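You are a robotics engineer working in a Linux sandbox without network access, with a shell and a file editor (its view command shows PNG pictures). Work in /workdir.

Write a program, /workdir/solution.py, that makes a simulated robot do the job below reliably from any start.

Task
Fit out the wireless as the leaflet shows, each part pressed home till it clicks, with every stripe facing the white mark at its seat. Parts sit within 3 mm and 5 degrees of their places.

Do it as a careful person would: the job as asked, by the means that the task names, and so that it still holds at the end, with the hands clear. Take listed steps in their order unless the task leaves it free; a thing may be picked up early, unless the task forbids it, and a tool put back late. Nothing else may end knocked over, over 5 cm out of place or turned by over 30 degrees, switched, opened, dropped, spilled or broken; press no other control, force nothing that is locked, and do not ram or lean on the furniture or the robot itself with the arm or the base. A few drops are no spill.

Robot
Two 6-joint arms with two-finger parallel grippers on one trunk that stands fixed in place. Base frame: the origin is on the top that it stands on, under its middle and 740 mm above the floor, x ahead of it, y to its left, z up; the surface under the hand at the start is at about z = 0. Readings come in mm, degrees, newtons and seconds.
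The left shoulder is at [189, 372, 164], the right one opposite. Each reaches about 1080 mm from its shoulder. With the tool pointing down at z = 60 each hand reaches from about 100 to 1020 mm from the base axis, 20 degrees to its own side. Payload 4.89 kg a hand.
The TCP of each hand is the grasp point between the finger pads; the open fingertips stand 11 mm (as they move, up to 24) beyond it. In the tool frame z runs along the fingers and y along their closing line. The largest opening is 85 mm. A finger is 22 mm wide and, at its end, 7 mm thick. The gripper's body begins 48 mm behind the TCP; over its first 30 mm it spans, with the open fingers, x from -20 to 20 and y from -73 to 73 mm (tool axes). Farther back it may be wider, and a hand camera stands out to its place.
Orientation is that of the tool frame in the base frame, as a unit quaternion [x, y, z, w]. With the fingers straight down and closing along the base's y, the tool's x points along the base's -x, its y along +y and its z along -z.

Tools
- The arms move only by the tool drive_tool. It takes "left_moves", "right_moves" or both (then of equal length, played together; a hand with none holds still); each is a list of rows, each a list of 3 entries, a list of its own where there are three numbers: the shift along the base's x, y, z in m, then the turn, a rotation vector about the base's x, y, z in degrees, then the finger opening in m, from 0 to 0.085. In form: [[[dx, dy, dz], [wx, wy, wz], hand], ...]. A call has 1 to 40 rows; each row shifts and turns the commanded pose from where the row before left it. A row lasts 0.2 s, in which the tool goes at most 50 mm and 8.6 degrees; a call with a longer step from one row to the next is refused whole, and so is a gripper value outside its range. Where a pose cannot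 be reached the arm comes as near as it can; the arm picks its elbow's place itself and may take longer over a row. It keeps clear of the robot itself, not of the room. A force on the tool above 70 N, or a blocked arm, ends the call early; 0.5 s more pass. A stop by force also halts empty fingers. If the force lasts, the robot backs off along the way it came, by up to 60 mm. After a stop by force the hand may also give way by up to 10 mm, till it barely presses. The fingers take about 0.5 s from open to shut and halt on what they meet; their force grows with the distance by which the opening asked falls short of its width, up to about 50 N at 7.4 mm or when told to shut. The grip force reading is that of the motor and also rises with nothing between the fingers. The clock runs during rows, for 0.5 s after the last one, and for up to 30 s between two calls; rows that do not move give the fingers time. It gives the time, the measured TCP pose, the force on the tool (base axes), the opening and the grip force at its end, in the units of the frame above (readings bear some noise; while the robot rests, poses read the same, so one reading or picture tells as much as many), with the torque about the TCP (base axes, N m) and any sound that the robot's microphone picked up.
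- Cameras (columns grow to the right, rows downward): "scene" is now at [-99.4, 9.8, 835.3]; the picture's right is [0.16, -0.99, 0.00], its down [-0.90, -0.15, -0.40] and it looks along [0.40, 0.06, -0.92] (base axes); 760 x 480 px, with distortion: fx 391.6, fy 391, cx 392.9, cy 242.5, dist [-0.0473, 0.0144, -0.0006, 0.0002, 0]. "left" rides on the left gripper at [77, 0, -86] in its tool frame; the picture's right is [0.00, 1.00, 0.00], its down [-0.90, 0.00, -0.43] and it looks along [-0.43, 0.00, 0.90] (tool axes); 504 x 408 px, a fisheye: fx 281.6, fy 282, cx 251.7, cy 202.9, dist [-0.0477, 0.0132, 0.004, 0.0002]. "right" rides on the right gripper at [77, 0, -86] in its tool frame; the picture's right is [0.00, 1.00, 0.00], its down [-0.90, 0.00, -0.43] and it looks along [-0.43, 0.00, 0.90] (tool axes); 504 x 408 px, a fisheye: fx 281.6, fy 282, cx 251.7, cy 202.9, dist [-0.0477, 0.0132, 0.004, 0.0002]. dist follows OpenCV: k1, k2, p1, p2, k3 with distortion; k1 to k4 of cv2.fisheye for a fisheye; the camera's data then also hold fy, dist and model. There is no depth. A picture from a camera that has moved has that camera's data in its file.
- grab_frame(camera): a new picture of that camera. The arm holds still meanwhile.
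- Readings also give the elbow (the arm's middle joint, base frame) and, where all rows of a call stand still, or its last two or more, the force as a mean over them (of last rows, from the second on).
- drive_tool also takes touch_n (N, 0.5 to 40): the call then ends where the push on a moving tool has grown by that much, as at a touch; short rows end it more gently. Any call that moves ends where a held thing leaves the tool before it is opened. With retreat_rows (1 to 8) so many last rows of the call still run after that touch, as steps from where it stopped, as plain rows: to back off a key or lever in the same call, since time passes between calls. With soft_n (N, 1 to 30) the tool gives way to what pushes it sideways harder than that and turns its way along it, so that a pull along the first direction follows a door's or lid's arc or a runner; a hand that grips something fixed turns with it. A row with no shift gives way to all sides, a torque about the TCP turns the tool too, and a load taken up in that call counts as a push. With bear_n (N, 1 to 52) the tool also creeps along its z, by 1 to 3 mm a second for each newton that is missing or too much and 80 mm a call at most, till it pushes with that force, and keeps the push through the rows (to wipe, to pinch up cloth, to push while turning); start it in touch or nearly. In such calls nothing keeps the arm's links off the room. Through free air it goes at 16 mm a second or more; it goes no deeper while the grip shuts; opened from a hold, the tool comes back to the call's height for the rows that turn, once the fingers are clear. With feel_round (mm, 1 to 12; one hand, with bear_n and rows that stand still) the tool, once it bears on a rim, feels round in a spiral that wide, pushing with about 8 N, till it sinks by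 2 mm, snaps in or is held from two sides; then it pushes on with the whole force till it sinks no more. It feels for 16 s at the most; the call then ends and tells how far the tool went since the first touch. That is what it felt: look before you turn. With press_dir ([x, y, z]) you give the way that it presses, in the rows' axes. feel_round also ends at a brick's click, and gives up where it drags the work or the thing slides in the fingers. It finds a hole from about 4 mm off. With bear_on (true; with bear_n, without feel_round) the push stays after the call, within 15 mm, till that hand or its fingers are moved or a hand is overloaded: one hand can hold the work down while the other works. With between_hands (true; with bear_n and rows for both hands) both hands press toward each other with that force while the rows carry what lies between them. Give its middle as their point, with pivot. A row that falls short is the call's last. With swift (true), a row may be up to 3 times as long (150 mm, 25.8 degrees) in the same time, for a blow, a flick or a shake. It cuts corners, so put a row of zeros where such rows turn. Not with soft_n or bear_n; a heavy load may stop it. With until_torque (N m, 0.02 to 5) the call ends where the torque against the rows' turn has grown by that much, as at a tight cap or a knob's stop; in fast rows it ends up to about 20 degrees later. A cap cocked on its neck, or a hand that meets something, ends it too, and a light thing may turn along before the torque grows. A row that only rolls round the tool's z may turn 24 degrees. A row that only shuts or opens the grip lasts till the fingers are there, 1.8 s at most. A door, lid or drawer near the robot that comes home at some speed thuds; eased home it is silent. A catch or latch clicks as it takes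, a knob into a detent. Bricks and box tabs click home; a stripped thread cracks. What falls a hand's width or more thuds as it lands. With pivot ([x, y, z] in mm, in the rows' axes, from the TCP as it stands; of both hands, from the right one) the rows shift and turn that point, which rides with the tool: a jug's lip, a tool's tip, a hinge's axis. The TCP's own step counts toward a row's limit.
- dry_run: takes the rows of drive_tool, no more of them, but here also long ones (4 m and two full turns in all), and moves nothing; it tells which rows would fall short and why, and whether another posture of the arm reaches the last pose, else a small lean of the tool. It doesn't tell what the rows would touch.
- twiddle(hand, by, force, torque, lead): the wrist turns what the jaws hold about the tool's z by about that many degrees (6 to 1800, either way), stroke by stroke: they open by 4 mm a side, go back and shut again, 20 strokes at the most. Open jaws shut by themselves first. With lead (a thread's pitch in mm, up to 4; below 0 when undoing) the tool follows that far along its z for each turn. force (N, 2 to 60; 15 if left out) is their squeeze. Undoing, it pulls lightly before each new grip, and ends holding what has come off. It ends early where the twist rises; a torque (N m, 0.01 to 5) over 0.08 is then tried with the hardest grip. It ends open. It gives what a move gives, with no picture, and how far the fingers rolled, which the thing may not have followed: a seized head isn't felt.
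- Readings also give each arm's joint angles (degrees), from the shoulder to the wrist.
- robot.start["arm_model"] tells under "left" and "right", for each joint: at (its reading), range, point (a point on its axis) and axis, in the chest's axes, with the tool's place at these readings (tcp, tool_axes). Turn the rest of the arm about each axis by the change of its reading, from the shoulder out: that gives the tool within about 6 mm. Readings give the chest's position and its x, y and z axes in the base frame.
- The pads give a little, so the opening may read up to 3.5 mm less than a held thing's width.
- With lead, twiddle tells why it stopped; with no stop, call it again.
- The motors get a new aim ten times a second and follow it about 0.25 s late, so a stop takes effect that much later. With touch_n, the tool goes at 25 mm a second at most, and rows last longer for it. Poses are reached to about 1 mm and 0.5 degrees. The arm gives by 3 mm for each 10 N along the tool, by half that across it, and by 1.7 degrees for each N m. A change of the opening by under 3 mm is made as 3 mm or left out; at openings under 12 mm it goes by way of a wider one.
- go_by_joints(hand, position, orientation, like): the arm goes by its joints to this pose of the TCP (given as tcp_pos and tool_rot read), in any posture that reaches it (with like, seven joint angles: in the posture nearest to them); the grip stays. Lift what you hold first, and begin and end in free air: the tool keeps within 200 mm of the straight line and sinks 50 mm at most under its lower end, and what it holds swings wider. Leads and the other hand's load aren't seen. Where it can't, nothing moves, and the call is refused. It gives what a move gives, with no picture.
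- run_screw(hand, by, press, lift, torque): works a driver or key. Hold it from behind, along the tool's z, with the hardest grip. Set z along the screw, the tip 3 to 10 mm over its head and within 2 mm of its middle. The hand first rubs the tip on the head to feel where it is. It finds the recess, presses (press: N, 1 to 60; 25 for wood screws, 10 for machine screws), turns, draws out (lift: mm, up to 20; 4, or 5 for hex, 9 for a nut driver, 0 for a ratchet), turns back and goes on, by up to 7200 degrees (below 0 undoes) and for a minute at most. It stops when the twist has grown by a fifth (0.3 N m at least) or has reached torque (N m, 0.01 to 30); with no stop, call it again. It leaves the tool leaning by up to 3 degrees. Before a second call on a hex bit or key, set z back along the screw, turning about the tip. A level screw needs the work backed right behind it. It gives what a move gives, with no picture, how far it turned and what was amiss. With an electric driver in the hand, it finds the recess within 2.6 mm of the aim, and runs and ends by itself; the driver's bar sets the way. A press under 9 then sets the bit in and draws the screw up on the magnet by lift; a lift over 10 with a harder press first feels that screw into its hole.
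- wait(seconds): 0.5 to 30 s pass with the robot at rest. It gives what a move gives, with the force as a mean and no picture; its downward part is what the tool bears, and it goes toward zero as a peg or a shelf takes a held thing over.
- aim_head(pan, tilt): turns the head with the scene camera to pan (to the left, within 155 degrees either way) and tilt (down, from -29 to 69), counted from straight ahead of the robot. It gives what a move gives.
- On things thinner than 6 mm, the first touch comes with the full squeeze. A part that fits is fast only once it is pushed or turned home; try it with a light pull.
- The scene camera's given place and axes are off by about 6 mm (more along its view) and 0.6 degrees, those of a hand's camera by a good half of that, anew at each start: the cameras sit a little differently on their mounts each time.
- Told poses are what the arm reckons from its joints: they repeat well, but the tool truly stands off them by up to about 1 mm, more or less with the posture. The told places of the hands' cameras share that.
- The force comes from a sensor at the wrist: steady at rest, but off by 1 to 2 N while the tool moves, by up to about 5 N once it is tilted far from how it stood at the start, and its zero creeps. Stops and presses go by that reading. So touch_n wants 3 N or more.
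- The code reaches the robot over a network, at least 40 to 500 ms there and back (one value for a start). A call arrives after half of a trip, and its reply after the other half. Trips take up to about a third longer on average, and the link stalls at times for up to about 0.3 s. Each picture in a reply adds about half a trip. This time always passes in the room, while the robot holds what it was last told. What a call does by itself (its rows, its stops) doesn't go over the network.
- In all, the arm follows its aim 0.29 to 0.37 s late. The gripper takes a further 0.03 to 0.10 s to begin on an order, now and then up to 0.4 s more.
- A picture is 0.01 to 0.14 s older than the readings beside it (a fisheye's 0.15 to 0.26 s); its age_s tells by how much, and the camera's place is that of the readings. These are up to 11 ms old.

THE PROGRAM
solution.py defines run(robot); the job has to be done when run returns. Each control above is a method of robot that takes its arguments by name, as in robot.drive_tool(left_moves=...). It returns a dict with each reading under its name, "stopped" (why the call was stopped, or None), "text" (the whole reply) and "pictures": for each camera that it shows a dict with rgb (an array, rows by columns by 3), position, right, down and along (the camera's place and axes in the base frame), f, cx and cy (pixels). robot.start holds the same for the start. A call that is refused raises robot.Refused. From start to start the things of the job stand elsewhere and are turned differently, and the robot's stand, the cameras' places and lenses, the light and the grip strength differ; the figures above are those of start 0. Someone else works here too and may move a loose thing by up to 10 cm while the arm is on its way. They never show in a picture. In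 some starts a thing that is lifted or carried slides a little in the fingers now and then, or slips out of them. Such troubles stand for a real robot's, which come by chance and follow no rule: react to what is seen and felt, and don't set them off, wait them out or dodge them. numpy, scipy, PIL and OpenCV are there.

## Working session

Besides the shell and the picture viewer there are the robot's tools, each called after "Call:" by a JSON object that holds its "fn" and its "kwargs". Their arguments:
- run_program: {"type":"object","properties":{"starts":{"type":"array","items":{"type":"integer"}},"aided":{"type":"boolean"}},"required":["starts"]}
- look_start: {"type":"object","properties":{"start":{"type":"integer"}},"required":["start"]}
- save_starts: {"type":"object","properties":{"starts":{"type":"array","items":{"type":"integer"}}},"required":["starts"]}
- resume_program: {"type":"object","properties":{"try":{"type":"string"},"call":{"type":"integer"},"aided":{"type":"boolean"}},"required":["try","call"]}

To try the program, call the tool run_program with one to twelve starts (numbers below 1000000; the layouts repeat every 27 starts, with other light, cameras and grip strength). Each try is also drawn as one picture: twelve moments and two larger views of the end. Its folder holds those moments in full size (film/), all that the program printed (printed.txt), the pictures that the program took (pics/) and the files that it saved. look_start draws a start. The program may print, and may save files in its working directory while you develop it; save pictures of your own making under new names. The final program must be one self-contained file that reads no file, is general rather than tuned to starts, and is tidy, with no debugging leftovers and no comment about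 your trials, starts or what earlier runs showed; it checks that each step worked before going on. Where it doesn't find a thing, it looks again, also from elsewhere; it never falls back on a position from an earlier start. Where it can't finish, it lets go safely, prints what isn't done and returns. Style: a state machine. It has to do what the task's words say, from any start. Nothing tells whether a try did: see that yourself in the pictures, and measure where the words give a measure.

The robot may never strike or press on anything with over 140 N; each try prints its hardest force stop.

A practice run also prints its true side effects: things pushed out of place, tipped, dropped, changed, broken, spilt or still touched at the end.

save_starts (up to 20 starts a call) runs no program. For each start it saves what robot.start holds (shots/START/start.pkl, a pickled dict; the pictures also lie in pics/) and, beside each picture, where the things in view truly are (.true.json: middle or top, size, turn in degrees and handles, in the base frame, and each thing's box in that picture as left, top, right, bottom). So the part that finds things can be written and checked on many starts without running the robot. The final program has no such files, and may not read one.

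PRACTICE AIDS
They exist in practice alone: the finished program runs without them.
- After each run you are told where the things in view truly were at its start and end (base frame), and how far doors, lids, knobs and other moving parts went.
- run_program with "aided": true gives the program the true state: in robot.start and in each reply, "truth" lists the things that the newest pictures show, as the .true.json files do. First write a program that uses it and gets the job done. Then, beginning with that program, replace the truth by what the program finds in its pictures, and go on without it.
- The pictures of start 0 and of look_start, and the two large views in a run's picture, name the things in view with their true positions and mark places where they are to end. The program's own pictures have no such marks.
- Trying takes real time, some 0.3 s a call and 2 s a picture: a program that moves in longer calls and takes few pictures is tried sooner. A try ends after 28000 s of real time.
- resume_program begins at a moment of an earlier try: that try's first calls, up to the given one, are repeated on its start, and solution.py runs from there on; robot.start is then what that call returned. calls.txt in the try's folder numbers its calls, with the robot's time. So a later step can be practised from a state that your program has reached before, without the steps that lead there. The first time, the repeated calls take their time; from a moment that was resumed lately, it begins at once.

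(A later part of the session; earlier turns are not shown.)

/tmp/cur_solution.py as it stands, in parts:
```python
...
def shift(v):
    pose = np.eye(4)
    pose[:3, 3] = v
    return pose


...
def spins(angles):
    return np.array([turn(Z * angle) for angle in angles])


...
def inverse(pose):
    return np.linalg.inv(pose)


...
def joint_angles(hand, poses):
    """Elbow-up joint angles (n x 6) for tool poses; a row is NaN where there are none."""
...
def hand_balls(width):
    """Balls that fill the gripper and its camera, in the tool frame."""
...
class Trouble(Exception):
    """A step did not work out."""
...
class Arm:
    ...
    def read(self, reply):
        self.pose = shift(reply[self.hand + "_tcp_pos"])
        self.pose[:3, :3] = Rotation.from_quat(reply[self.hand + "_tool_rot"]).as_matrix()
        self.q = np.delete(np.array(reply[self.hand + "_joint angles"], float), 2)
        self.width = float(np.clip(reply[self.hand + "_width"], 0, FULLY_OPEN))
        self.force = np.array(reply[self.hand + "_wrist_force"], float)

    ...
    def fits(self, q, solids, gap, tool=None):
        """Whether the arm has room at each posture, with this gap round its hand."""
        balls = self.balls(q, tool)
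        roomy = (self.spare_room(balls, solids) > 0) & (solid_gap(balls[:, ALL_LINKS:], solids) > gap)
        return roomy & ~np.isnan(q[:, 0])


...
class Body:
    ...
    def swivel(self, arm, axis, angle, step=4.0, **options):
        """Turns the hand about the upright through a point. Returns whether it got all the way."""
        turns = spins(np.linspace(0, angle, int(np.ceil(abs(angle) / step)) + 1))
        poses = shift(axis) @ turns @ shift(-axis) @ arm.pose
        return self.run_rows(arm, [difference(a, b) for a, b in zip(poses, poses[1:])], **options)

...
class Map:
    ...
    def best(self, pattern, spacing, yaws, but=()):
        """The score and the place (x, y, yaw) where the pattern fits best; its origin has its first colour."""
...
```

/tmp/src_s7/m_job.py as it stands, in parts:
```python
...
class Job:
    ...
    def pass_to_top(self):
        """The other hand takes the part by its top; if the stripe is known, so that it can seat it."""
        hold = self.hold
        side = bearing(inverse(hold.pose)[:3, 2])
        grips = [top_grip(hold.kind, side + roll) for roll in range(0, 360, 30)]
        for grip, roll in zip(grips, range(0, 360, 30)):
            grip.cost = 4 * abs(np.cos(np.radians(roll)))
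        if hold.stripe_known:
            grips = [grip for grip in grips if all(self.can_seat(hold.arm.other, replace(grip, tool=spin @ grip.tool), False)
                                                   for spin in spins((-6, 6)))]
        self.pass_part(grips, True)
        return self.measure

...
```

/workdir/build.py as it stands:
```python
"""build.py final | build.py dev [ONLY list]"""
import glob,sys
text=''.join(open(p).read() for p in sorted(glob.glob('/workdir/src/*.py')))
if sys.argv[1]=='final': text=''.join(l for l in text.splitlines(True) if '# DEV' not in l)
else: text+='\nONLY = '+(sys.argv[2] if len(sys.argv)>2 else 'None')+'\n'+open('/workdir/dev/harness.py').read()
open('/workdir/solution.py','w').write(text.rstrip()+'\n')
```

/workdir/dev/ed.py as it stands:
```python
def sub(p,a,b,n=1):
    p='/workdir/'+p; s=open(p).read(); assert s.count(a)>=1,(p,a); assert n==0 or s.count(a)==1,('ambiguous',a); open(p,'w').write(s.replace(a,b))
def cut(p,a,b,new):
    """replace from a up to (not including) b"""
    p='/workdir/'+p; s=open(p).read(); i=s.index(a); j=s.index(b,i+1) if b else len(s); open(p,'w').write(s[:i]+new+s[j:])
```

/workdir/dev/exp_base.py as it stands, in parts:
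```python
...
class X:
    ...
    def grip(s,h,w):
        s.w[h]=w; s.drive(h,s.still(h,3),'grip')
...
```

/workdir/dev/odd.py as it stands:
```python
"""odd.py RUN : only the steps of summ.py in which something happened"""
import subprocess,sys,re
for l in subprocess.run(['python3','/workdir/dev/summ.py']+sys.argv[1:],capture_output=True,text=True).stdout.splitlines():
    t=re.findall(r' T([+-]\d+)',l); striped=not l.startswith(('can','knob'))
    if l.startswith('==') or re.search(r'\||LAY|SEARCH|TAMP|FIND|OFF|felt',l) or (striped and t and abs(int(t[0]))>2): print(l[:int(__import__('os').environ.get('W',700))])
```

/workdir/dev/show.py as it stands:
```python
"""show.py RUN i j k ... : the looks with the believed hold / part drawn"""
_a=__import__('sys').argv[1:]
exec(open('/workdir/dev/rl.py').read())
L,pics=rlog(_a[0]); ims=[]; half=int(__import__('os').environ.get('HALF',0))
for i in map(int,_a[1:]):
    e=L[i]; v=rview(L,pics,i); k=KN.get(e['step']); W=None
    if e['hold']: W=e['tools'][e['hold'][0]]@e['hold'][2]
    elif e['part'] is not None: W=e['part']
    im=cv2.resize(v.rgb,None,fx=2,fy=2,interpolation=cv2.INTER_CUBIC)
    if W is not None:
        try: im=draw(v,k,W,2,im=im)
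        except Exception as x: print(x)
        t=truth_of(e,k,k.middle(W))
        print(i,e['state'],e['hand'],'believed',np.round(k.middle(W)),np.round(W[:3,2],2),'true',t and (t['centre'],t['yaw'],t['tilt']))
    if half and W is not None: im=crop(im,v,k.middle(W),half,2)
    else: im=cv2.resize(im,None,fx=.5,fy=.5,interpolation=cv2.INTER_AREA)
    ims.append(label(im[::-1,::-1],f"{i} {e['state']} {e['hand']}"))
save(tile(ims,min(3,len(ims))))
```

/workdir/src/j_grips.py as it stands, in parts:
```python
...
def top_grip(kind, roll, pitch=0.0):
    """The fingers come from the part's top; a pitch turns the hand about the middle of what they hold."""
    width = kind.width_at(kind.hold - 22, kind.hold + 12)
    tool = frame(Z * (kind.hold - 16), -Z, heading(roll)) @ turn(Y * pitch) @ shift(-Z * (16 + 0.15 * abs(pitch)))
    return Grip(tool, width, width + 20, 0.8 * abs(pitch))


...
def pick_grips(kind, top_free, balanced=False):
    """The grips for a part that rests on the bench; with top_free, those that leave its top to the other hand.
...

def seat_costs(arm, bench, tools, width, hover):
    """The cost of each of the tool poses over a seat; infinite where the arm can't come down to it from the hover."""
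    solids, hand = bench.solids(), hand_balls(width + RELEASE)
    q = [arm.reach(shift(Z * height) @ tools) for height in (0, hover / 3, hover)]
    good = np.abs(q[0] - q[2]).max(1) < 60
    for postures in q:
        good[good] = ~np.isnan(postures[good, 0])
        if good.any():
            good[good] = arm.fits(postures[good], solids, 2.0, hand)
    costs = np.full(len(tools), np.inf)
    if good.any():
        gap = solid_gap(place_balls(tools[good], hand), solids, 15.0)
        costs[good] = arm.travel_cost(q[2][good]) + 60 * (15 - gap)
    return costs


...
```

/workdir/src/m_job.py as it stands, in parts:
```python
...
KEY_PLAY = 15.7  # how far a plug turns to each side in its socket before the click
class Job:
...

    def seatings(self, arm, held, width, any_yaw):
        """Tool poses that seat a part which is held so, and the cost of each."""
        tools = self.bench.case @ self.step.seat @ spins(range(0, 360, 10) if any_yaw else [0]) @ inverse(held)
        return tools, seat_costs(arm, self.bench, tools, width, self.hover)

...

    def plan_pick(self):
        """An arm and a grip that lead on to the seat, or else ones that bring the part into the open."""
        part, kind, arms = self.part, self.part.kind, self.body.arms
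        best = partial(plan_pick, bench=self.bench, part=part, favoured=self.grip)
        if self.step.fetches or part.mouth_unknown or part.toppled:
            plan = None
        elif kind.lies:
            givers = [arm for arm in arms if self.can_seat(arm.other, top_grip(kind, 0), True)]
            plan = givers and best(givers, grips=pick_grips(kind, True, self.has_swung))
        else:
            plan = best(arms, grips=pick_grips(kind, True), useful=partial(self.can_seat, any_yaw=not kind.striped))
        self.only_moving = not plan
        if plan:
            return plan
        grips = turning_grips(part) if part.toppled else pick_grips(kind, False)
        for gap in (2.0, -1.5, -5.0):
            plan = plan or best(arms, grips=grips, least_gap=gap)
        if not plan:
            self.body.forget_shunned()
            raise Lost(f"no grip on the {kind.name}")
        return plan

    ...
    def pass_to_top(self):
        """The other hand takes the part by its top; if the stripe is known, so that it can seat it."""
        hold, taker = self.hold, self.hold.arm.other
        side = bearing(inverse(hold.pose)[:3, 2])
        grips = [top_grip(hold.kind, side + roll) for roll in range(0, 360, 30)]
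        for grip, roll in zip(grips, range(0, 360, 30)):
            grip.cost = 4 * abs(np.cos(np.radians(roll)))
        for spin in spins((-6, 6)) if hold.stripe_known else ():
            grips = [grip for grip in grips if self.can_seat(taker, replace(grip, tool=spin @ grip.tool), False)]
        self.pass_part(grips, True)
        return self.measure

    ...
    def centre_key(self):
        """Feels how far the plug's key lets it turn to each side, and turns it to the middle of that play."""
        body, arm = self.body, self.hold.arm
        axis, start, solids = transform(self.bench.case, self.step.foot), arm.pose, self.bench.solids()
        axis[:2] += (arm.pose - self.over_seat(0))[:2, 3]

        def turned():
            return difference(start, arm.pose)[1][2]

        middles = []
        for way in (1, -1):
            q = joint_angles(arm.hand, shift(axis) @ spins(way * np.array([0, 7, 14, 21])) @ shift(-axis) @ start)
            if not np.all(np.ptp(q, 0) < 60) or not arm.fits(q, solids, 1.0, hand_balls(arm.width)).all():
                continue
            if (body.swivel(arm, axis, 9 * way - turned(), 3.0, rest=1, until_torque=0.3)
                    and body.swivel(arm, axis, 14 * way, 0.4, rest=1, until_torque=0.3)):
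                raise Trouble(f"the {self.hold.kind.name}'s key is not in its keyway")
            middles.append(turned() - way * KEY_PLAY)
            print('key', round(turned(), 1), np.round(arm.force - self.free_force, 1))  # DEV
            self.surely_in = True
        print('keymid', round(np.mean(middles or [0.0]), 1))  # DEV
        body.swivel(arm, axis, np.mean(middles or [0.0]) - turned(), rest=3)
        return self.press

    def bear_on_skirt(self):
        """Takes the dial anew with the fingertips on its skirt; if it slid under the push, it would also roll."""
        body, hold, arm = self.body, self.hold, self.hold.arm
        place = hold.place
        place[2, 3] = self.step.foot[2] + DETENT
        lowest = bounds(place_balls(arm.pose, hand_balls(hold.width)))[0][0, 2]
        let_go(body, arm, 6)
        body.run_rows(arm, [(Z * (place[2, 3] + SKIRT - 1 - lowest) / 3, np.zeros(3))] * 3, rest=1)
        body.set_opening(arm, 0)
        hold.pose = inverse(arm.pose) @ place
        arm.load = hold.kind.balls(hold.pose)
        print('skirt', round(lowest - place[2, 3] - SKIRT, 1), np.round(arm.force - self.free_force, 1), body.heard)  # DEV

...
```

View /workdir/v/a.png

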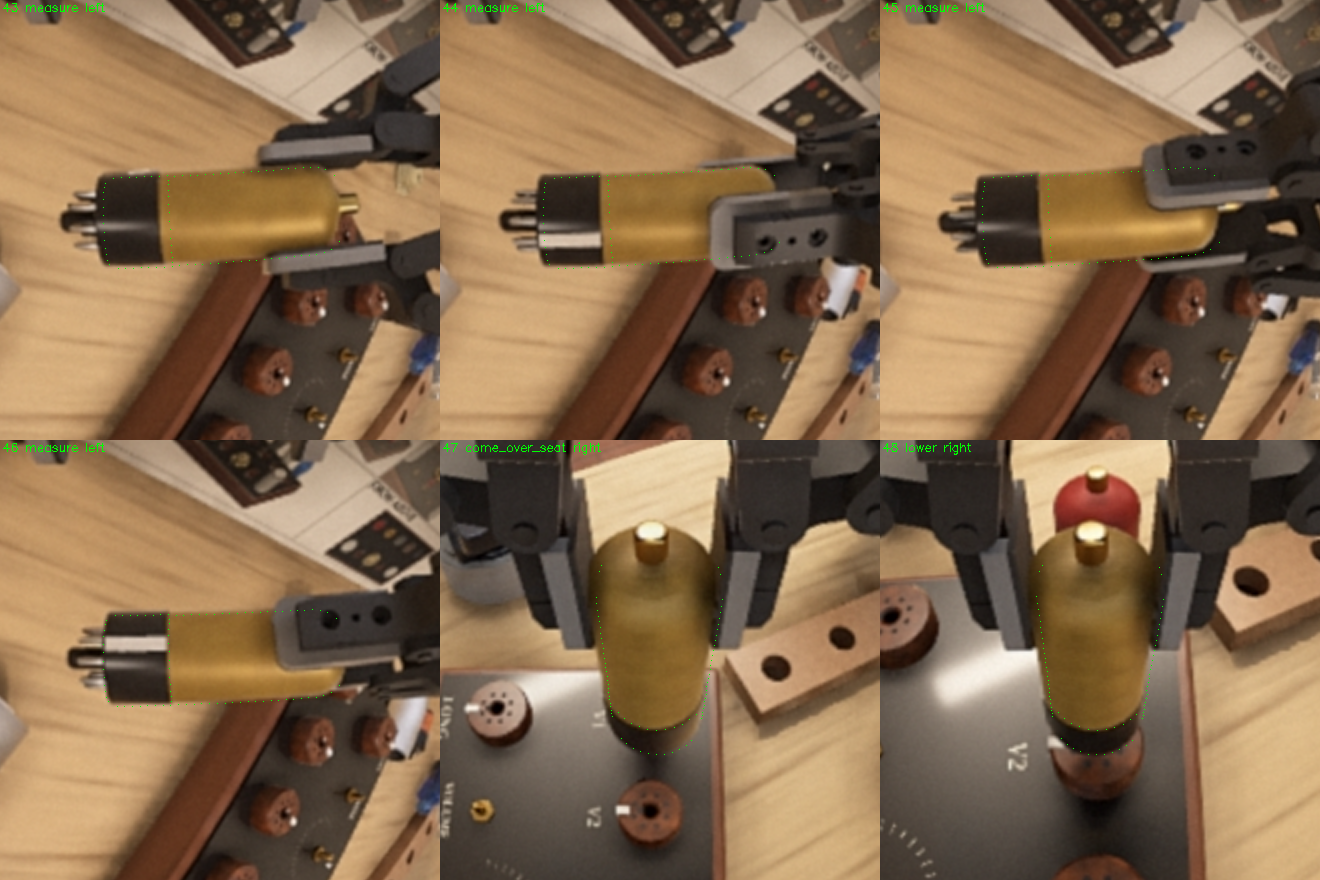

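```bash
cd /workdir && python3 - <<'E'
exec(open('/workdir/dev/ed.py').read())
cut('src/m_job.py','        middles = []\n','    def bear_on_skirt','''        middles, middle = [], 0.0
        for way in (1, -1):
            turns = spins(middle + way * np.array([0, 7, 14, 21]))
            q = joint_angles(arm.hand, shift(axis) @ turns @ shift(-axis) @ start)
            if not np.all(np.ptp(q, 0) < 60) or not arm.fits(q, solids, 1.0, hand_balls(arm.width)).all():
                continue
            if not body.swivel(arm, axis, middle + 9 * way - turned(), 3.0, rest=1, until_torque=0.3):
                body.swivel(arm, axis, -4 * way, rest=2)
            if body.swivel(arm, axis, 15 * way, 0.4, rest=1, until_torque=0.3):
                raise Trouble(f"the {self.hold.kind.name}'s key is not in its keyway")
            middles.append(turned() - way * KEY_PLAY)
            middle, self.surely_in = np.mean(middles), True
            print('key', round(turned(), 1), np.round(arm.force - self.free_force, 1))  # DEV
        print('keymid', round(middle, 1))  # DEV
        if middles and np.ptp(middles) > 6:
            raise Trouble(f"the {self.hold.kind.name} has turned in the fingers")
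        body.swivel(arm, axis, middle - turned(), rest=3)
        return self.press

''')
cut('src/m_job.py','    def seatings(','    def plan_pick(self)','''    def seatings(self, arm, held, width, any_yaw, gap=2.0):
        """Tool poses that seat a part which is held so, and the cost of each."""
        tools = self.bench.case @ self.step.seat @ spins(range(0, 360, 10) if any_yaw else [0]) @ inverse(held)
        return tools, seat_costs(arm, self.bench, tools, width, self.hover, gap)

    def can_seat(self, arm, grip, any_yaw, gap=2.0):
        """Whether the arm can seat a part that it holds so, even if that turns out to be turned a little."""
        helds = inverse(grip.tool) @ spins([0] if any_yaw else [0, -6, 6])
        return all(np.isfinite(self.seatings(arm, held, grip.width, any_yaw, gap)[1]).any() for held in helds)

''')
sub('src/m_job.py','''        if self.step.fetches or part.mouth_unknown or part.toppled:
            plan = None
        elif kind.lies:
            givers = [arm for arm in arms if self.can_seat(arm.other, top_grip(kind, 0), True)]
            plan = givers and best(givers, grips=pick_grips(kind, True, self.has_swung))
        else:
            plan = best(arms, grips=pick_grips(kind, True), useful=partial(self.can_seat, any_yaw=not kind.striped))
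''','''        if self.step.fetches or part.mouth_unknown or part.toppled:
            plan = None
        elif kind.lies:
            givers = [arm for arm in arms if self.can_seat(arm.other, top_grip(kind, 0), True)]
            plan = givers and best(givers, grips=pick_grips(kind, True, self.has_swung))
        else:
            seats, grips = partial(self.can_seat, any_yaw=not kind.striped), pick_grips(kind, True)
            plan = best(arms, grips=grips, useful=partial(seats, gap=6.0)) or best(arms, grips=grips, useful=seats)
''')
sub('src/m_job.py','''        for spin in spins((-6, 6)) if hold.stripe_known else ():
            grips = [grip for grip in grips if self.can_seat(taker, replace(grip, tool=spin @ grip.tool), False)]
''','''        if hold.stripe_known:
            grips = [grip for grip in grips if self.can_seat(taker, grip, False)]
''')
sub('src/j_grips.py','def seat_costs(arm, bench, tools, width, hover):','def seat_costs(arm, bench, tools, width, hover, least_gap):')
sub('src/j_grips.py','arm.fits(postures[good], solids, 2.0, hand)','arm.fits(postures[good], solids, least_gap, hand)')
E
cat > /tmp/t/key2.py <<'E'
import re,glob,numpy as np
d=[]
for f in glob.glob('/workdir/runs/02[1-9]_start*/trace.txt'):
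    ks=[]
    for l in open(f):
        if l.startswith('key '): ks.append(float(l.split()[1]))
        elif l.startswith('keymid'):
            if len(ks)==2: d.append((round(ks[0]-ks[1]-31.4,1),f[-22:-10],ks))
            ks=[]
        elif 'centre_key' in l and l.startswith('['): ks=[]
d.sort(); print(len(d),d[:6],d[-6:])
E
python3 /tmp/t/key2.py; grep -n "seat_costs" -r src dev/*.py; python3 build.py dev; time python3 dev/mocktest.py "[6,1,13,20]" 2 2>&1 | tail -6
```

```text
341 [(-5.6, '/026_start64', [13.2, -12.6]), (-5.4, '/027_start71', [11.1, -14.9]), (-5.2, '/029_start85', [15.0, -11.2]), (-5.0, '/028_start74', [13.8, -12.6]), (-4.9, '/021_start32', [14.4, -12.1]), (-4.9, '/025_start55', [12.3, -14.2])] [(1.2, '/023_start50', [16.1, -16.5]), (1.2, '/023_start50', [16.5, -16.1]), (1.2, '/025_start54', [16.2, -16.4]), (1.2, '/025_start56', [16.0, -16.6]), (1.2, '/029_start73', [15.9, -16.7]), (1.3, '/021_start35', [18.9, -13.8])]
src/j_grips.py:121:def seat_costs(arm, bench, tools, width, hover, least_gap):
src/m_job.py:170:        return tools, seat_costs(arm, self.bench, tools, width, self.hover, gap)
6 t843 cpu26 [] ['orange coil:pass_to_top:the orange coil is not plainly seen in the hand']
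1 t875 cpu26 [] ['gold valve:lay_down', 'clear valve:pass_to_top:the clear valve is not plainly seen in the hand', 'can:pass_to_top:the can is not plainly seen in the hand']
13 t823 cpu23 [] []
20 t857 cpu21 [] ['can:pass_to_top:the can is not plainly seen in the hand']
{'plan_ahead': (52, 0.0, 0.0), 'next_step': (52, 0.0, 0.0), 'approach': (49, 0.59, 9.4), 'grasp': (49, 0.23, 8.3), 'pass_to_top': (40, 0.32, 19.1), 'measure': (36, 0.31, 17.4), 'come_over_seat': (48, 0.35, 8.4), 'lower': (48, 0.0, 2.0), 'press': (48, 0.0, 4.2), 'inspect': (48, 0.21, 5.4), 'find_in_hand': (8, 0.46, 17.0), 'recover': (4, 0.0, 1.2), 'finish': (4, 0.16, 4.8), 'lay_down': (1, 0.08, 7.6)}
real	1m18.729s
user	1m36.614s
sys	0m0.292s
```

```bash
cd /workdir && sed -i 's/np.ptp(middles) > 6:/np.ptp(middles) > 9:/' src/m_job.py && python3 build.py dev && ls dev/force.py
```

```text
ls: cannot access 'dev/force.py': No such file or directory
```

Call:
{"fn": "run_program", "kwargs": {"starts": [90,91,92,93,94,95,96,97], "aided": true}}

```text
start 90: the program ran to its end; ended at 1386 s after 666 calls; force stops 0; side effects: none; picture: runs/030_start90/film.png
truly, at the start (base frame, mm): wireless case middle [391.0, -46.0, 33.0], turned -86.0 degrees; red valve middle [181.0, 228.0, 15.0], turned 94.0 degrees; gold valve middle [427.0, 390.0, 15.0], turned -33.0 degrees; grey valve middle [222.0, 398.0, 18.0], turned 156.0 degrees; clear valve middle [136.0, -102.0, 19.0], turned -105.0 degrees; blue valve middle [438.0, -515.0, 17.0], turned -87.0 degrees; green coil middle [424.0, 280.0, 15.0], turned 116.0 degrees; screening can middle [421.0, 186.0, 22.0], turned -73.0 degrees; orange coil middle [542.0, -306.0, 15.0], turned -55.0 degrees; screening can middle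 [402.0, -295.0, 22.0], turned 146.0 degrees; fluted knob middle [353.0, 284.0, 9.0], turned -64.0 degrees; fluted knob middle [196.0, -249.0, 9.0], turned 155.0 degrees; tuning dial middle [320.0, -466.0, 11.0], turned -110.0 degrees; wireless leaflet middle [626.0, -21.0, 133.0], turned -91.0 degrees; coffer lid middle [645.0, -475.0, 59.0], turned to -0.0 degrees (shut 0.0, open 100.0); short valve rack middle [266.0, -315.0, 11.0], turned -90.0 degrees
truly, at the end (base frame, mm): wireless case middle [390.0, -45.0, 33.0], turned -86.0 degrees; red valve middle [433.0, 78.0, 97.0], turned -85.0 degrees; gold valve middle [438.0, 19.0, 101.0], turned -86.0 degrees; grey valve middle [442.0, -41.0, 104.0], turned -86.0 degrees; clear valve middle [447.0, -101.0, 107.0], turned -84.0 degrees; blue valve middle [451.0, -161.0, 102.0], turned -85.0 degrees; screening can middle [342.0, 71.0, 88.0], turned 175.0 degrees; screening can middle [360.0, -168.0, 88.0], turned 125.0 degrees; fluted knob middle [341.0, 11.0, 63.0], turned -56.0 degrees; fluted knob middle [350.0, -108.0, 63.0], turned 176.0 degrees; tuning dial middle [351.0, -48.0, 65.0], turned -87.0 degrees; wireless leaflet middle [626.0, -21.0, 133.0], turned -91.0 degrees; short valve rack middle [266.0, -315.0, 11.0], turned -90.0 degrees
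truly, parts that move: coffer lid turns from 0 (shut) to 100 (open) degrees: -0 at the start, -0 to -0 on the way, -0 at the end
end 1385.9 cpu 70 MB 249

start 91: the program ran to its end; ended at 1172 s after 593 calls; force stops 0; side effects: none; picture: runs/030_start91/film.png
truly, at the start (base frame, mm): wireless case middle [336.0, 35.0, 33.0], turned -90.0 degrees; red valve middle [378.0, 346.0, 15.0], turned 103.0 degrees; gold valve middle [188.0, 300.0, 15.0], turned 46.0 degrees; grey valve middle [168.0, 244.0, 18.0], turned 107.0 degrees; clear valve middle [450.0, -178.0, 19.0], turned -83.0 degrees; blue valve middle [198.0, -132.0, 17.0], turned -179.0 degrees; green coil middle [488.0, 298.0, 15.0], turned 99.0 degrees; screening can middle [377.0, 262.0, 22.0], turned 29.0 degrees; orange coil middle [506.0, -298.0, 15.0], turned -151.0 degrees; screening can middle [343.0, -186.0, 22.0], turned -178.0 degrees; fluted knob middle [499.0, 355.0, 9.0], turned 107.0 degrees; fluted knob middle [376.0, -285.0, 9.0], turned 77.0 degrees; tuning dial middle [153.0, -272.0, 11.0], turned -7.0 degrees; wireless leaflet middle [630.0, 30.0, 133.0], turned -90.0 degrees; long valve rack middle [277.0, 371.0, 11.0], turned -86.0 degrees; coffer lid middle [645.0, -425.0, 59.0], turned to -0.0 degrees (shut 0.0, open 100.0)
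truly, at the end (base frame, mm): wireless case middle [336.0, 35.0, 33.0], turned -90.0 degrees; red valve middle [388.0, 155.0, 97.0], turned -91.0 degrees; gold valve middle [388.0, 95.0, 101.0], turned -90.0 degrees; grey valve middle [388.0, 35.0, 104.0], turned -90.0 degrees; clear valve middle [388.0, -25.0, 107.0], turned -90.0 degrees; blue valve middle [388.0, -85.0, 102.0], turned -89.0 degrees; screening can middle [296.0, 155.0, 88.0], turned 100.0 degrees; screening can middle [296.0, -85.0, 88.0], turned 150.0 degrees; fluted knob middle [291.0, 95.0, 63.0], turned 119.0 degrees; fluted knob middle [291.0, -25.0, 63.0], turned 92.0 degrees; tuning dial middle [296.0, 35.0, 65.0], turned -90.0 degrees; wireless leaflet middle [630.0, 30.0, 133.0], turned -90.0 degrees
truly, parts that move: coffer lid turns from 0 (shut) to 100 (open) degrees: -0 at the start, -0 to -0 on the way, -0 at the end
end 1171.5 cpu 58 MB 237

start 92: the program ran to its end; ended at 1898 s after 804 calls; force stops 0; side effects: none; picture: runs/030_start92/film.png
truly, at the start (base frame, mm): wireless case middle [342.0, -163.0, 33.0], turned -86.0 degrees; red valve middle [183.0, -130.0, 15.0], turned -16.0 degrees; gold valve middle [239.0, 325.0, 15.0], turned 110.0 degrees; grey valve middle [179.0, 149.0, 18.0], turned -166.0 degrees; clear valve middle [59.0, -208.0, 19.0], turned 175.0 degrees; blue valve middle [434.0, -577.0, 17.0], turned -108.0 degrees; green coil middle [82.0, 249.0, 15.0], turned 96.0 degrees; screening can middle [468.0, 236.0, 22.0], turned 22.0 degrees; orange coil middle [410.0, -431.0, 15.0], turned -139.0 degrees; screening can middle [257.0, -616.0, 22.0], turned 144.0 degrees; fluted knob middle [368.0, 103.0, 9.0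], turned 11.0 degrees; fluted knob middle [104.0, -304.0, 9.0], turned 101.0 degrees; tuning dial middle [346.0, -658.0, 11.0], turned -17.0 degrees; wireless leaflet middle [633.0, -178.0, 133.0], turned -90.0 degrees; short valve rack middle [266.0, -465.0, 11.0], turned -90.0 degrees; coffer lid middle [646.0, -625.0, 59.0], turned to -0.0 degrees (shut 0.0, open 100.0)
truly, at the end (base frame, mm): wireless case middle [342.0, -164.0, 33.0], turned -85.0 degrees; red valve middle [384.0, -40.0, 97.0], turned -86.0 degrees; gold valve middle [389.0, -100.0, 101.0], turned -85.0 degrees; grey valve middle [394.0, -159.0, 104.0], turned -85.0 degrees; clear valve middle [136.0, -133.0, 19.0], turned 150.0 degrees; blue valve middle [403.0, -279.0, 102.0], turned -86.0 degrees; screening can middle [292.0, -47.0, 88.0], turned -105.0 degrees; screening can middle [311.0, -286.0, 88.0], turned 55.0 degrees; fluted knob middle [292.0, -107.0, 63.0], turned -65.0 degrees; fluted knob middle [302.0, -227.0, 63.0], turned 158.0 degrees; tuning dial middle [302.0, -167.0, 65.0], turned -85.0 degrees; wireless leaflet middle [633.0, -178.0, 133.0], turned -90.0 degrees; short valve rack middle [266.0, -465.0, 11.0], turned -90.0 degrees
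truly, parts that move: coffer lid turns from 0 (shut) to 100 (open) degrees: -0 at the start, -0 to -0 on the way, -0 at the end
Not done: clear valve at V4
end 1897.7 cpu 1152 MB 248

start 93: the program ran to its end; ended at 1173 s after 588 calls; force stops 0; side effects: none; picture: runs/030_start93/film.png
truly, at the start (base frame, mm): wireless case middle [320.0, 20.0, 33.0], turned -88.0 degrees; red valve middle [176.0, 42.0, 15.0], turned 103.0 degrees; gold valve middle [185.0, 331.0, 15.0], turned -33.0 degrees; grey valve middle [170.0, 107.0, 18.0], turned -43.0 degrees; clear valve middle [453.0, -254.0, 19.0], turned -140.0 degrees; blue valve middle [356.0, -400.0, 17.0], turned 27.0 degrees; green coil middle [318.0, 536.0, 15.0], turned -131.0 degrees; screening can middle [360.0, 259.0, 22.0], turned -53.0 degrees; orange coil middle [478.0, 13.0, 15.0], turned 120.0 degrees; screening can middle [362.0, -315.0, 22.0], turned -59.0 degrees; fluted knob middle [452.0, 396.0, 9.0], turned 129.0 degrees; fluted knob middle [127.0, -171.0, 9.0], turned -99.0 degrees; tuning dial middle [534.0, -430.0, 11.0], turned 6.0 degrees; wireless leaflet middle [625.0, 35.0, 133.0], turned -90.0 degrees; coffer lid middle [645.0, -425.0, 59.0], turned to -0.0 degrees (shut 0.0, open 100.0); spares coffer middle [646.0, -425.0, 28.0], turned -84.0 degrees
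truly, at the end (base frame, mm): wireless case middle [335.0, 46.0, 33.0], turned -86.0 degrees; red valve middle [379.0, 169.0, 97.0], turned -86.0 degrees; gold valve middle [383.0, 109.0, 101.0], turned -86.0 degrees; grey valve middle [387.0, 49.0, 104.0], turned -87.0 degrees; clear valve middle [391.0, -10.0, 107.0], turned -86.0 degrees; blue valve middle [395.0, -70.0, 102.0], turned -86.0 degrees; screening can middle [287.0, 163.0, 88.0], turned -166.0 degrees; screening can middle [303.0, -76.0, 88.0], turned 95.0 degrees; fluted knob middle [294.0, -17.0, 63.0], turned 70.0 degrees; fluted knob middle [286.0, 103.0, 63.0], turned -100.0 degrees; tuning dial middle [295.0, 43.0, 65.0], turned -86.0 degrees; wireless leaflet middle [625.0, 35.0, 133.0], turned -90.0 degrees; short valve rack middle [266.0, -265.0, 11.0], turned -90.0 degrees
truly, parts that move: coffer lid turns from 0 (shut) to 100 (open) degrees: -0 at the start, -0 to -0 on the way, -0 at the end
end 1172.7 cpu 55 MB 244

start 94: the program ran to its end; ended at 1443 s after 595 calls; force stops 0; side effects: none; picture: runs/030_start94/film.png
truly, at the start (base frame, mm): wireless case middle [336.0, -65.0, 33.0], turned -90.0 degrees; red valve middle [392.0, 320.0, 15.0], turned -157.0 degrees; gold valve middle [165.0, 34.0, 15.0], turned -117.0 degrees; grey valve middle [454.0, 266.0, 18.0], turned 58.0 degrees; clear valve middle [494.0, -495.0, 19.0], turned 154.0 degrees; blue valve middle [248.0, -519.0, 17.0], turned 91.0 degrees; green coil middle [342.0, 199.0, 15.0], turned -76.0 degrees; screening can middle [407.0, 148.0, 22.0], turned 96.0 degrees; orange coil middle [347.0, -546.0, 15.0], turned 163.0 degrees; screening can middle [149.0, -122.0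, 22.0], turned 86.0 degrees; fluted knob middle [474.0, 57.0, 9.0], turned 155.0 degrees; fluted knob middle [445.0, -300.0, 9.0], turned 103.0 degrees; tuning dial middle [379.0, -308.0, 11.0], turned -157.0 degrees; wireless leaflet middle [630.0, -48.0, 133.0], turned -91.0 degrees; coffer lid middle [645.0, -525.0, 59.0], turned to -0.0 degrees (shut 0.0, open 100.0); spares coffer middle [646.0, -525.0, 28.0], turned -84.0 degrees
truly, at the end (base frame, mm): wireless case middle [336.0, -65.0, 33.0], turned -90.0 degrees; red valve middle [388.0, 55.0, 97.0], turned -90.0 degrees; gold valve middle [388.0, -5.0, 101.0], turned -90.0 degrees; grey valve middle [388.0, -65.0, 104.0], turned -91.0 degrees; clear valve middle [388.0, -125.0, 107.0], turned -90.0 degrees; blue valve middle [388.0, -185.0, 102.0], turned -91.0 degrees; screening can middle [296.0, 55.0, 88.0], turned -71.0 degrees; screening can middle [296.0, -185.0, 88.0], turned 150.0 degrees; fluted knob middle [291.0, -5.0, 63.0], turned -131.0 degrees; fluted knob middle [291.0, -125.0, 63.0], turned 138.0 degrees; tuning dial middle [296.0, -65.0, 65.0], turned -91.0 degrees; short valve rack middle [266.0, -365.0, 11.0], turned -90.0 degrees
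truly, parts that move: coffer lid turns from 0 (shut) to 100 (open) degrees: -0 at the start, -0 to -0 on the way, -0 at the end
end 1442.9 cpu 53 MB 250

start 95: the program ran to its end; ended at 1199 s after 591 calls; force stops 0; side effects: none; picture: runs/030_start95/film.png
truly, at the start (base frame, mm): wireless case middle [336.0, 135.0, 33.0], turned -90.0 degrees; red valve middle [186.0, 504.0, 15.0], turned -43.0 degrees; gold valve middle [184.0, 346.0, 15.0], turned -69.0 degrees; grey valve middle [183.0, 282.0, 18.0], turned 169.0 degrees; clear valve middle [315.0, -350.0, 19.0], turned 43.0 degrees; blue valve middle [467.0, -9.0, 17.0], turned 158.0 degrees; green coil middle [272.0, 602.0, 15.0], turned -142.0 degrees; screening can middle [356.0, 496.0, 22.0], turned 168.0 degrees; orange coil middle [359.0, -232.0, 15.0], turned -164.0 degrees; screening can middle [396.0, -132.0, 22.0], turned 128.0 degrees; fluted knob middle [419.0, 583.0, 9.0], turned -63.0 degrees; fluted knob middle [496.0, -213.0, 9.0], turned -6.0 degrees; tuning dial middle [150.0, -273.0, 11.0], turned -7.0 degrees; wireless leaflet middle [625.0, 135.0, 133.0], turned -90.0 degrees; stall preserve middle [491.0, 1026.0, 53.0], turned -91.0 degrees; stall preserve middle [479.0, 1108.0, 53.0], turned -103.0 degrees
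truly, at the end (base frame, mm): wireless case middle [336.0, 135.0, 33.0], turned -90.0 degrees; red valve middle [388.0, 255.0, 97.0], turned -90.0 degrees; gold valve middle [388.0, 195.0, 101.0], turned -89.0 degrees; grey valve middle [388.0, 135.0, 104.0], turned -91.0 degrees; clear valve middle [388.0, 75.0, 107.0], turned -89.0 degrees; blue valve middle [388.0, 15.0, 102.0], turned -90.0 degrees; screening can middle [296.0, 255.0, 88.0], turned 42.0 degrees; screening can middle [296.0, 15.0, 88.0], turned -10.0 degrees; fluted knob middle [291.0, 195.0, 63.0], turned -87.0 degrees; fluted knob middle [291.0, 75.0, 63.0], turned 28.0 degrees; tuning dial middle [296.0, 135.0, 65.0], turned -90.0 degrees; wireless leaflet middle [625.0, 135.0, 133.0], turned -90.0 degrees
truly, parts that move: coffer lid turns from 0 (shut) to 100 (open) degrees: -0 at the start, -0 to -0 on the way, -0 at the end
end 1199.3 cpu 57 MB 242

start 96: the program ran to its end; ended at 1269 s after 604 calls; force stops 0; side effects: none; picture: runs/030_start96/film.png
truly, at the start (base frame, mm): wireless case middle [336.0, -165.0, 33.0], turned -90.0 degrees; red valve middle [337.0, 258.0, 15.0], turned -169.0 degrees; gold valve middle [342.0, 134.0, 15.0], turned -14.0 degrees; grey valve middle [117.0, 287.0, 18.0], turned -171.0 degrees; clear valve middle [307.0, -620.0, 19.0], turned 45.0 degrees; blue valve middle [167.0, -518.0, 17.0], turned -95.0 degrees; green coil middle [116.0, 197.0, 15.0], turned 167.0 degrees; screening can middle [444.0, 126.0, 22.0], turned 73.0 degrees; orange coil middle [158.0, -220.0, 15.0], turned 120.0 degrees; screening can middle [510.0, -432.0, 22.0], turned -162.0 degrees; fluted knob middle [449.0, 40.0, 9.0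], turned -56.0 degrees; fluted knob middle [428.0, -398.0, 9.0], turned -153.0 degrees; tuning dial middle [508.0, -529.0, 11.0], turned -123.0 degrees; coffer lid middle [645.0, -625.0, 59.0], turned to -0.0 degrees (shut 0.0, open 100.0); wireless leaflet middle [614.0, -160.0, 133.0], turned -95.0 degrees; spares coffer middle [646.0, -625.0, 28.0], turned -84.0 degrees
truly, at the end (base frame, mm): wireless case middle [335.0, -165.0, 33.0], turned -90.0 degrees; red valve middle [387.0, -46.0, 97.0], turned -91.0 degrees; gold valve middle [387.0, -106.0, 101.0], turned -91.0 degrees; grey valve middle [387.0, -166.0, 104.0], turned -91.0 degrees; clear valve middle [386.0, -226.0, 107.0], turned -91.0 degrees; blue valve middle [386.0, -286.0, 102.0], turned -92.0 degrees; screening can middle [295.0, -45.0, 88.0], turned -170.0 degrees; screening can middle [294.0, -285.0, 88.0], turned -30.0 degrees; fluted knob middle [290.0, -105.0, 63.0], turned -74.0 degrees; fluted knob middle [289.0, -225.0, 63.0], turned -120.0 degrees; tuning dial middle [295.0, -165.0, 65.0], turned -90.0 degrees; wireless leaflet middle [614.0, -160.0, 133.0], turned -95.0 degrees; long valve rack middle [177.0, 138.0, 11.0], turned -84.0 degrees; short valve rack middle [265.0, -463.0, 11.0], turned -97.0 degrees
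truly, parts that move: coffer lid turns from 0 (shut) to 100 (open) degrees: -0 at the start, -0 to -0 on the way, -0 at the end
end 1269.2 cpu 57 MB 229

start 97: the program ran to its end; ended at 1231 s after 582 calls; force stops 0; side effects: none; picture: runs/030_start97/film.png
truly, at the start (base frame, mm): wireless case middle [286.0, -115.0, 33.0], turned -90.0 degrees; red valve middle [277.0, 369.0, 15.0], turned 100.0 degrees; gold valve middle [149.0, 60.0, 15.0], turned -75.0 degrees; grey valve middle [11.0, 194.0, 18.0], turned 156.0 degrees; clear valve middle [452.0, -514.0, 19.0], turned 113.0 degrees; blue valve middle [256.0, -585.0, 17.0], turned -104.0 degrees; green coil middle [437.0, -36.0, 15.0], turned 60.0 degrees; screening can middle [50.0, 266.0, 22.0], turned -13.0 degrees; orange coil middle [331.0, -445.0, 15.0], turned 113.0 degrees; screening can middle [405.0, -339.0, 22.0], turned 52.0 degrees; fluted knob middle [393.0, 223.0, 9.0], turned -15.0 degrees; fluted knob middle [348.0, -630.0, 9.0], turned 148.0 degrees; tuning dial middle [58.0, -177.0, 11.0], turned -126.0 degrees; wireless leaflet middle [575.0, -115.0, 133.0], turned -90.0 degrees; coffer lid middle [595.0, -575.0, 59.0], turned to -0.0 degrees (shut 0.0, open 100.0); spares coffer middle [596.0, -575.0, 28.0], turned -84.0 degrees
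truly, at the end (base frame, mm): wireless case middle [286.0, -115.0, 33.0], turned -90.0 degrees; red valve middle [338.0, 5.0, 97.0], turned -90.0 degrees; gold valve middle [338.0, -55.0, 101.0], turned -88.0 degrees; grey valve middle [338.0, -115.0, 104.0], turned -90.0 degrees; clear valve middle [338.0, -175.0, 107.0], turned -90.0 degrees; blue valve middle [338.0, -235.0, 102.0], turned -91.0 degrees; screening can middle [246.0, 5.0, 88.0], turned 10.0 degrees; screening can middle [246.0, -235.0, 88.0], turned 120.0 degrees; fluted knob middle [241.0, -55.0, 63.0], turned -113.0 degrees; fluted knob middle [241.0, -175.0, 63.0], turned -126.0 degrees; tuning dial middle [246.0, -115.0, 65.0], turned -91.0 degrees; wireless leaflet middle [575.0, -115.0, 133.0], turned -90.0 degrees; long valve rack middle [216.0, 200.0, 11.0], turned -90.0 degrees
truly, parts that move: coffer lid turns from 0 (shut) to 100 (open) degrees: -0 at the start, -0 to -0 on the way, -0 at the end
end 1230.4 cpu 54 MB 241
```

```bash
cd /workdir && python3 dev/odd.py 030 | cut -c1-420; sed -n '/next_step clear/,/next_step green/p' runs/030_start92/trace.txt | cut -c1-160 | head -70
```

```text
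== 030_start90
grey v #40 |#42 STOP stopped in row 15 (right hand): the held thing left the tool; the commanded pose is now the measured one 362.0| |#42 pass_to_top: a part slipped out of the right hand| SEARCH |#42 fallen [334. 388.  18.] 0.67 -> [335. 388.  17.] 0.7 1| s h1.8 K-0.5 F28.9 i-0.7 T+0
orange #94 |#95 grasp: the fingers missed the orange coil| s h1.9 K-0.9 F31.9 i-0.6 T-1
can    #118 LAY_DOWN h33.5 h33.5 felt 13.0 [-0.1 -0. ] |#133 feel_round: the can does not go in| h8.1 h1.5 F23.4 i0.0 T-149
== 030_start91
can    #106 r0.53 |#110 pass_to_top: the can is not plainly seen in the hand| FIND_IN_HAND |#112 found 0.6 2| r0.53 h2.3 F25.7 i0.0 T-120
== 030_start92
gold v #28 |#30 STOP stopped in row 4 (right hand): the held thing left the tool; the commanded pose is now the measured one 218.3| |#30 pass_to_top: a part slipped out of the right hand| SEARCH |#30 fallen [320. 332.  16.] 0.94 -> [320. 332.  16.] 0.92 0| s h1.2 K1.1 F31.8 i1.1 T+1
clear  #70 |#71 STOP stopped in row 5 (left hand): the held thing left the tool; the commanded pose is now the measured one 589.7| |#71 grasp: a part slipped out of the left hand| SEARCH |#71 fallen [-7.  7. 35.] 0.76 -> [-5.  3. 24.] 0.69 10| |#71 fallen [-10.  -6.  36.] 0.73 -> [-23.  12.  29.] 0.61 30| |#71 fallen [  86. -167.   19.] 0.72 -> [  86. -167.   18.] 0.68 3| |#78 approach: no grip on the clear valve| SE
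green  #166 r0.36 |#168 pass_to_top: the green coil is not plainly seen in the hand| FIND_IN_HAND |#170 found 0.77 20| s h2.5 K-0.2 F34. i-0.9 T+1
orange #182 s h11.0 h4.2 K0.8 TAMP F29. i0.4 T+1
       #233 |#233 Not done: clear valve at V4|
== 030_start93
== 030_start94
knob   #126 h9.8 h3.8 TAMP F29. i0.0 T-41
== 030_start95
can    #109 h15.9 h15.9 felt 1.0 [-2.1 0.1] snap i0.0 T+80
knob   #128 h0.6 TAMP F43.2 i0.0 T+3
== 030_start96
orange #82 |#83 grasp: the fingers missed the orange coil| s h1.6 K-0.2 F38.8 i1.0 T+0
dial   #117 h9.5 h8.7 felt 0.2 [ 0.8 -1.7] sk 1.5 [-0.1 0.1 2.9] a-0.4 F31.5 i-0.2 T+0
knob   #128 h8.0 h4.3 TAMP F31.3 i0.0 T-30
== 030_start97
[570s cpu37 #70] next_step clear valve
[570s cpu37 #70] approach 
[581s cpu38 #71] grasp 
   STOP stopped in row 5 (left hand): the held thing left the tool; the commanded pose is now the measured one 589.7
grasp: a part slipped out of the left hand
[590s cpu38 #71] recover 
[592s cpu38 #71] approach 
[592s cpu38 #71] search 
fallen [-7.  7. 35.] 0.76 -> [-5.  3. 24.] 0.69 10
fallen [-10.  -6.  36.] 0.73 -> [-23.  12.  29.] 0.61 30
fallen [  86. -167.   19.] 0.72 -> [  86. -167.   18.] 0.68 3
[634s cpu48 #78] approach 
approach: no grip on the clear valve
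[634s cpu197 #78] recover 
[666s cpu197 #78] approach 
[666s cpu197 #78] search 
fallen [-2.  9. 33.] 0.92 -> [-7.  7. 32.] 0.9 33
[723s cpu211 #91] approach 
approach: no grip on the clear valve
[723s cpu362 #91] recover 
[754s cpu362 #91] approach 
[754s cpu362 #91] search 
search: no place to go to can be reached
[754s cpu362 #91] recover 
[756s cpu362 #91] approach 
[756s cpu362 #91] search 
fallen [  6. -12.  33.] 0.89 -> [-14.  -4.  32.] 0.76 20
fallen [  86. -168.   18.] 0.75 -> [  85. -167.   19.] 0.72 1
[834s cpu377 #107] approach 
approach: no grip on the clear valve
[834s cpu552 #107] recover 
[865s cpu553 #107] approach 
[865s cpu553 #107] search 
search: no place to go to can be reached
[865s cpu553 #107] recover 
[866s cpu553 #107] approach 
[866s cpu553 #107] search 
fallen [-10.  -0.  27.] 0.81 -> [-45.  12.  33.] 0.91 20
[902s cpu565 #118] approach 
approach: no grip on the clear valve
[902s cpu704 #118] recover 
[933s cpu704 #118] approach 
[933s cpu704 #118] search 
fallen [24.  7. 19.] 0.71 -> [ 0.  5. 23.] 0.71 10
fallen [  79. -141.   43.] 0.65 -> [  76. -141.   38.] 0.48 31
[1002s cpu716 #127] approach 
approach: no grip on the clear valve
[1002s cpu829 #127] recover 
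[1034s cpu829 #127] approach 
[1034s cpu829 #127] search 
fallen [  86. -168.   20.] 0.79 -> [  86. -167.   18.] 0.68 3
fallen [ 9. 42. 53.] 0.74 -> [-17.   4.  31.] 0.56 25
fallen [ 549. -261.   85.] 0.62 -> [ 547. -249.   82.] 0.35 9
[1141s cpu848 #149] approach 
[1155s cpu849 #150] grasp 
   STOP stopped in row 5 (left hand): the held thing left the tool; the commanded pose is now the measured one 1163.6
grasp: a part slipped out of the left hand
[1164s cpu849 #150] recover 
[1166s cpu849 #150] approach 
[1166s cpu849 #150] search 
fallen [ 1.  3. 35.] 0.73 -> [-11.   2.  23.] 0.84 14
[1183s cpu857 #154] approach 
approach: no grip on the clear valve
[1183s cpu962 #154] recover 
[1214s cpu962 #154] approach 
[1214s cpu962 #154] search 
fallen [-6.  4. 32.] 0.83 -> [-7.  3. 29.] 0.92 30
[1274s cpu974 #166] approach 
approach: no grip on the clear valve
[1274s cpu1124 #166] recover 
```

```bash
cd /workdir && python3 dev/show.py 030_start92 70 71 72 73 75 76 149 150 151
```

```text
70 approach left believed [  58. -209.   20.] [-0.53 -0.84  0.09] true ([59.0, -208.0, 19.0], 175.0, 85)
72 search left believed [  86. -167.   19.] [-0.56 -0.82  0.09] true ([86.0, -167.0, 19.0], 172.0, 85)
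73 search left believed [  86. -167.   19.] [-0.56 -0.82  0.09] true ([86.0, -167.0, 19.0], 172.0, 85)
75 search left believed [-5.  3. 24.] [ 0.83 -0.49  0.25] true ([86.0, -167.0, 19.0], 172.0, 85)
76 search left believed [-5.  3. 24.] [ 0.83 -0.49  0.25] true ([86.0, -167.0, 19.0], 172.0, 85)
149 approach left believed [  86. -167.   19.] [-0.56 -0.82  0.09] true ([86.0, -167.0, 19.0], 172.0, 85)
151 search left believed [ 136. -132.   19.] [-0.54 -0.84  0.09] true ([136.0, -133.0, 19.0], 150.0, 85)
```

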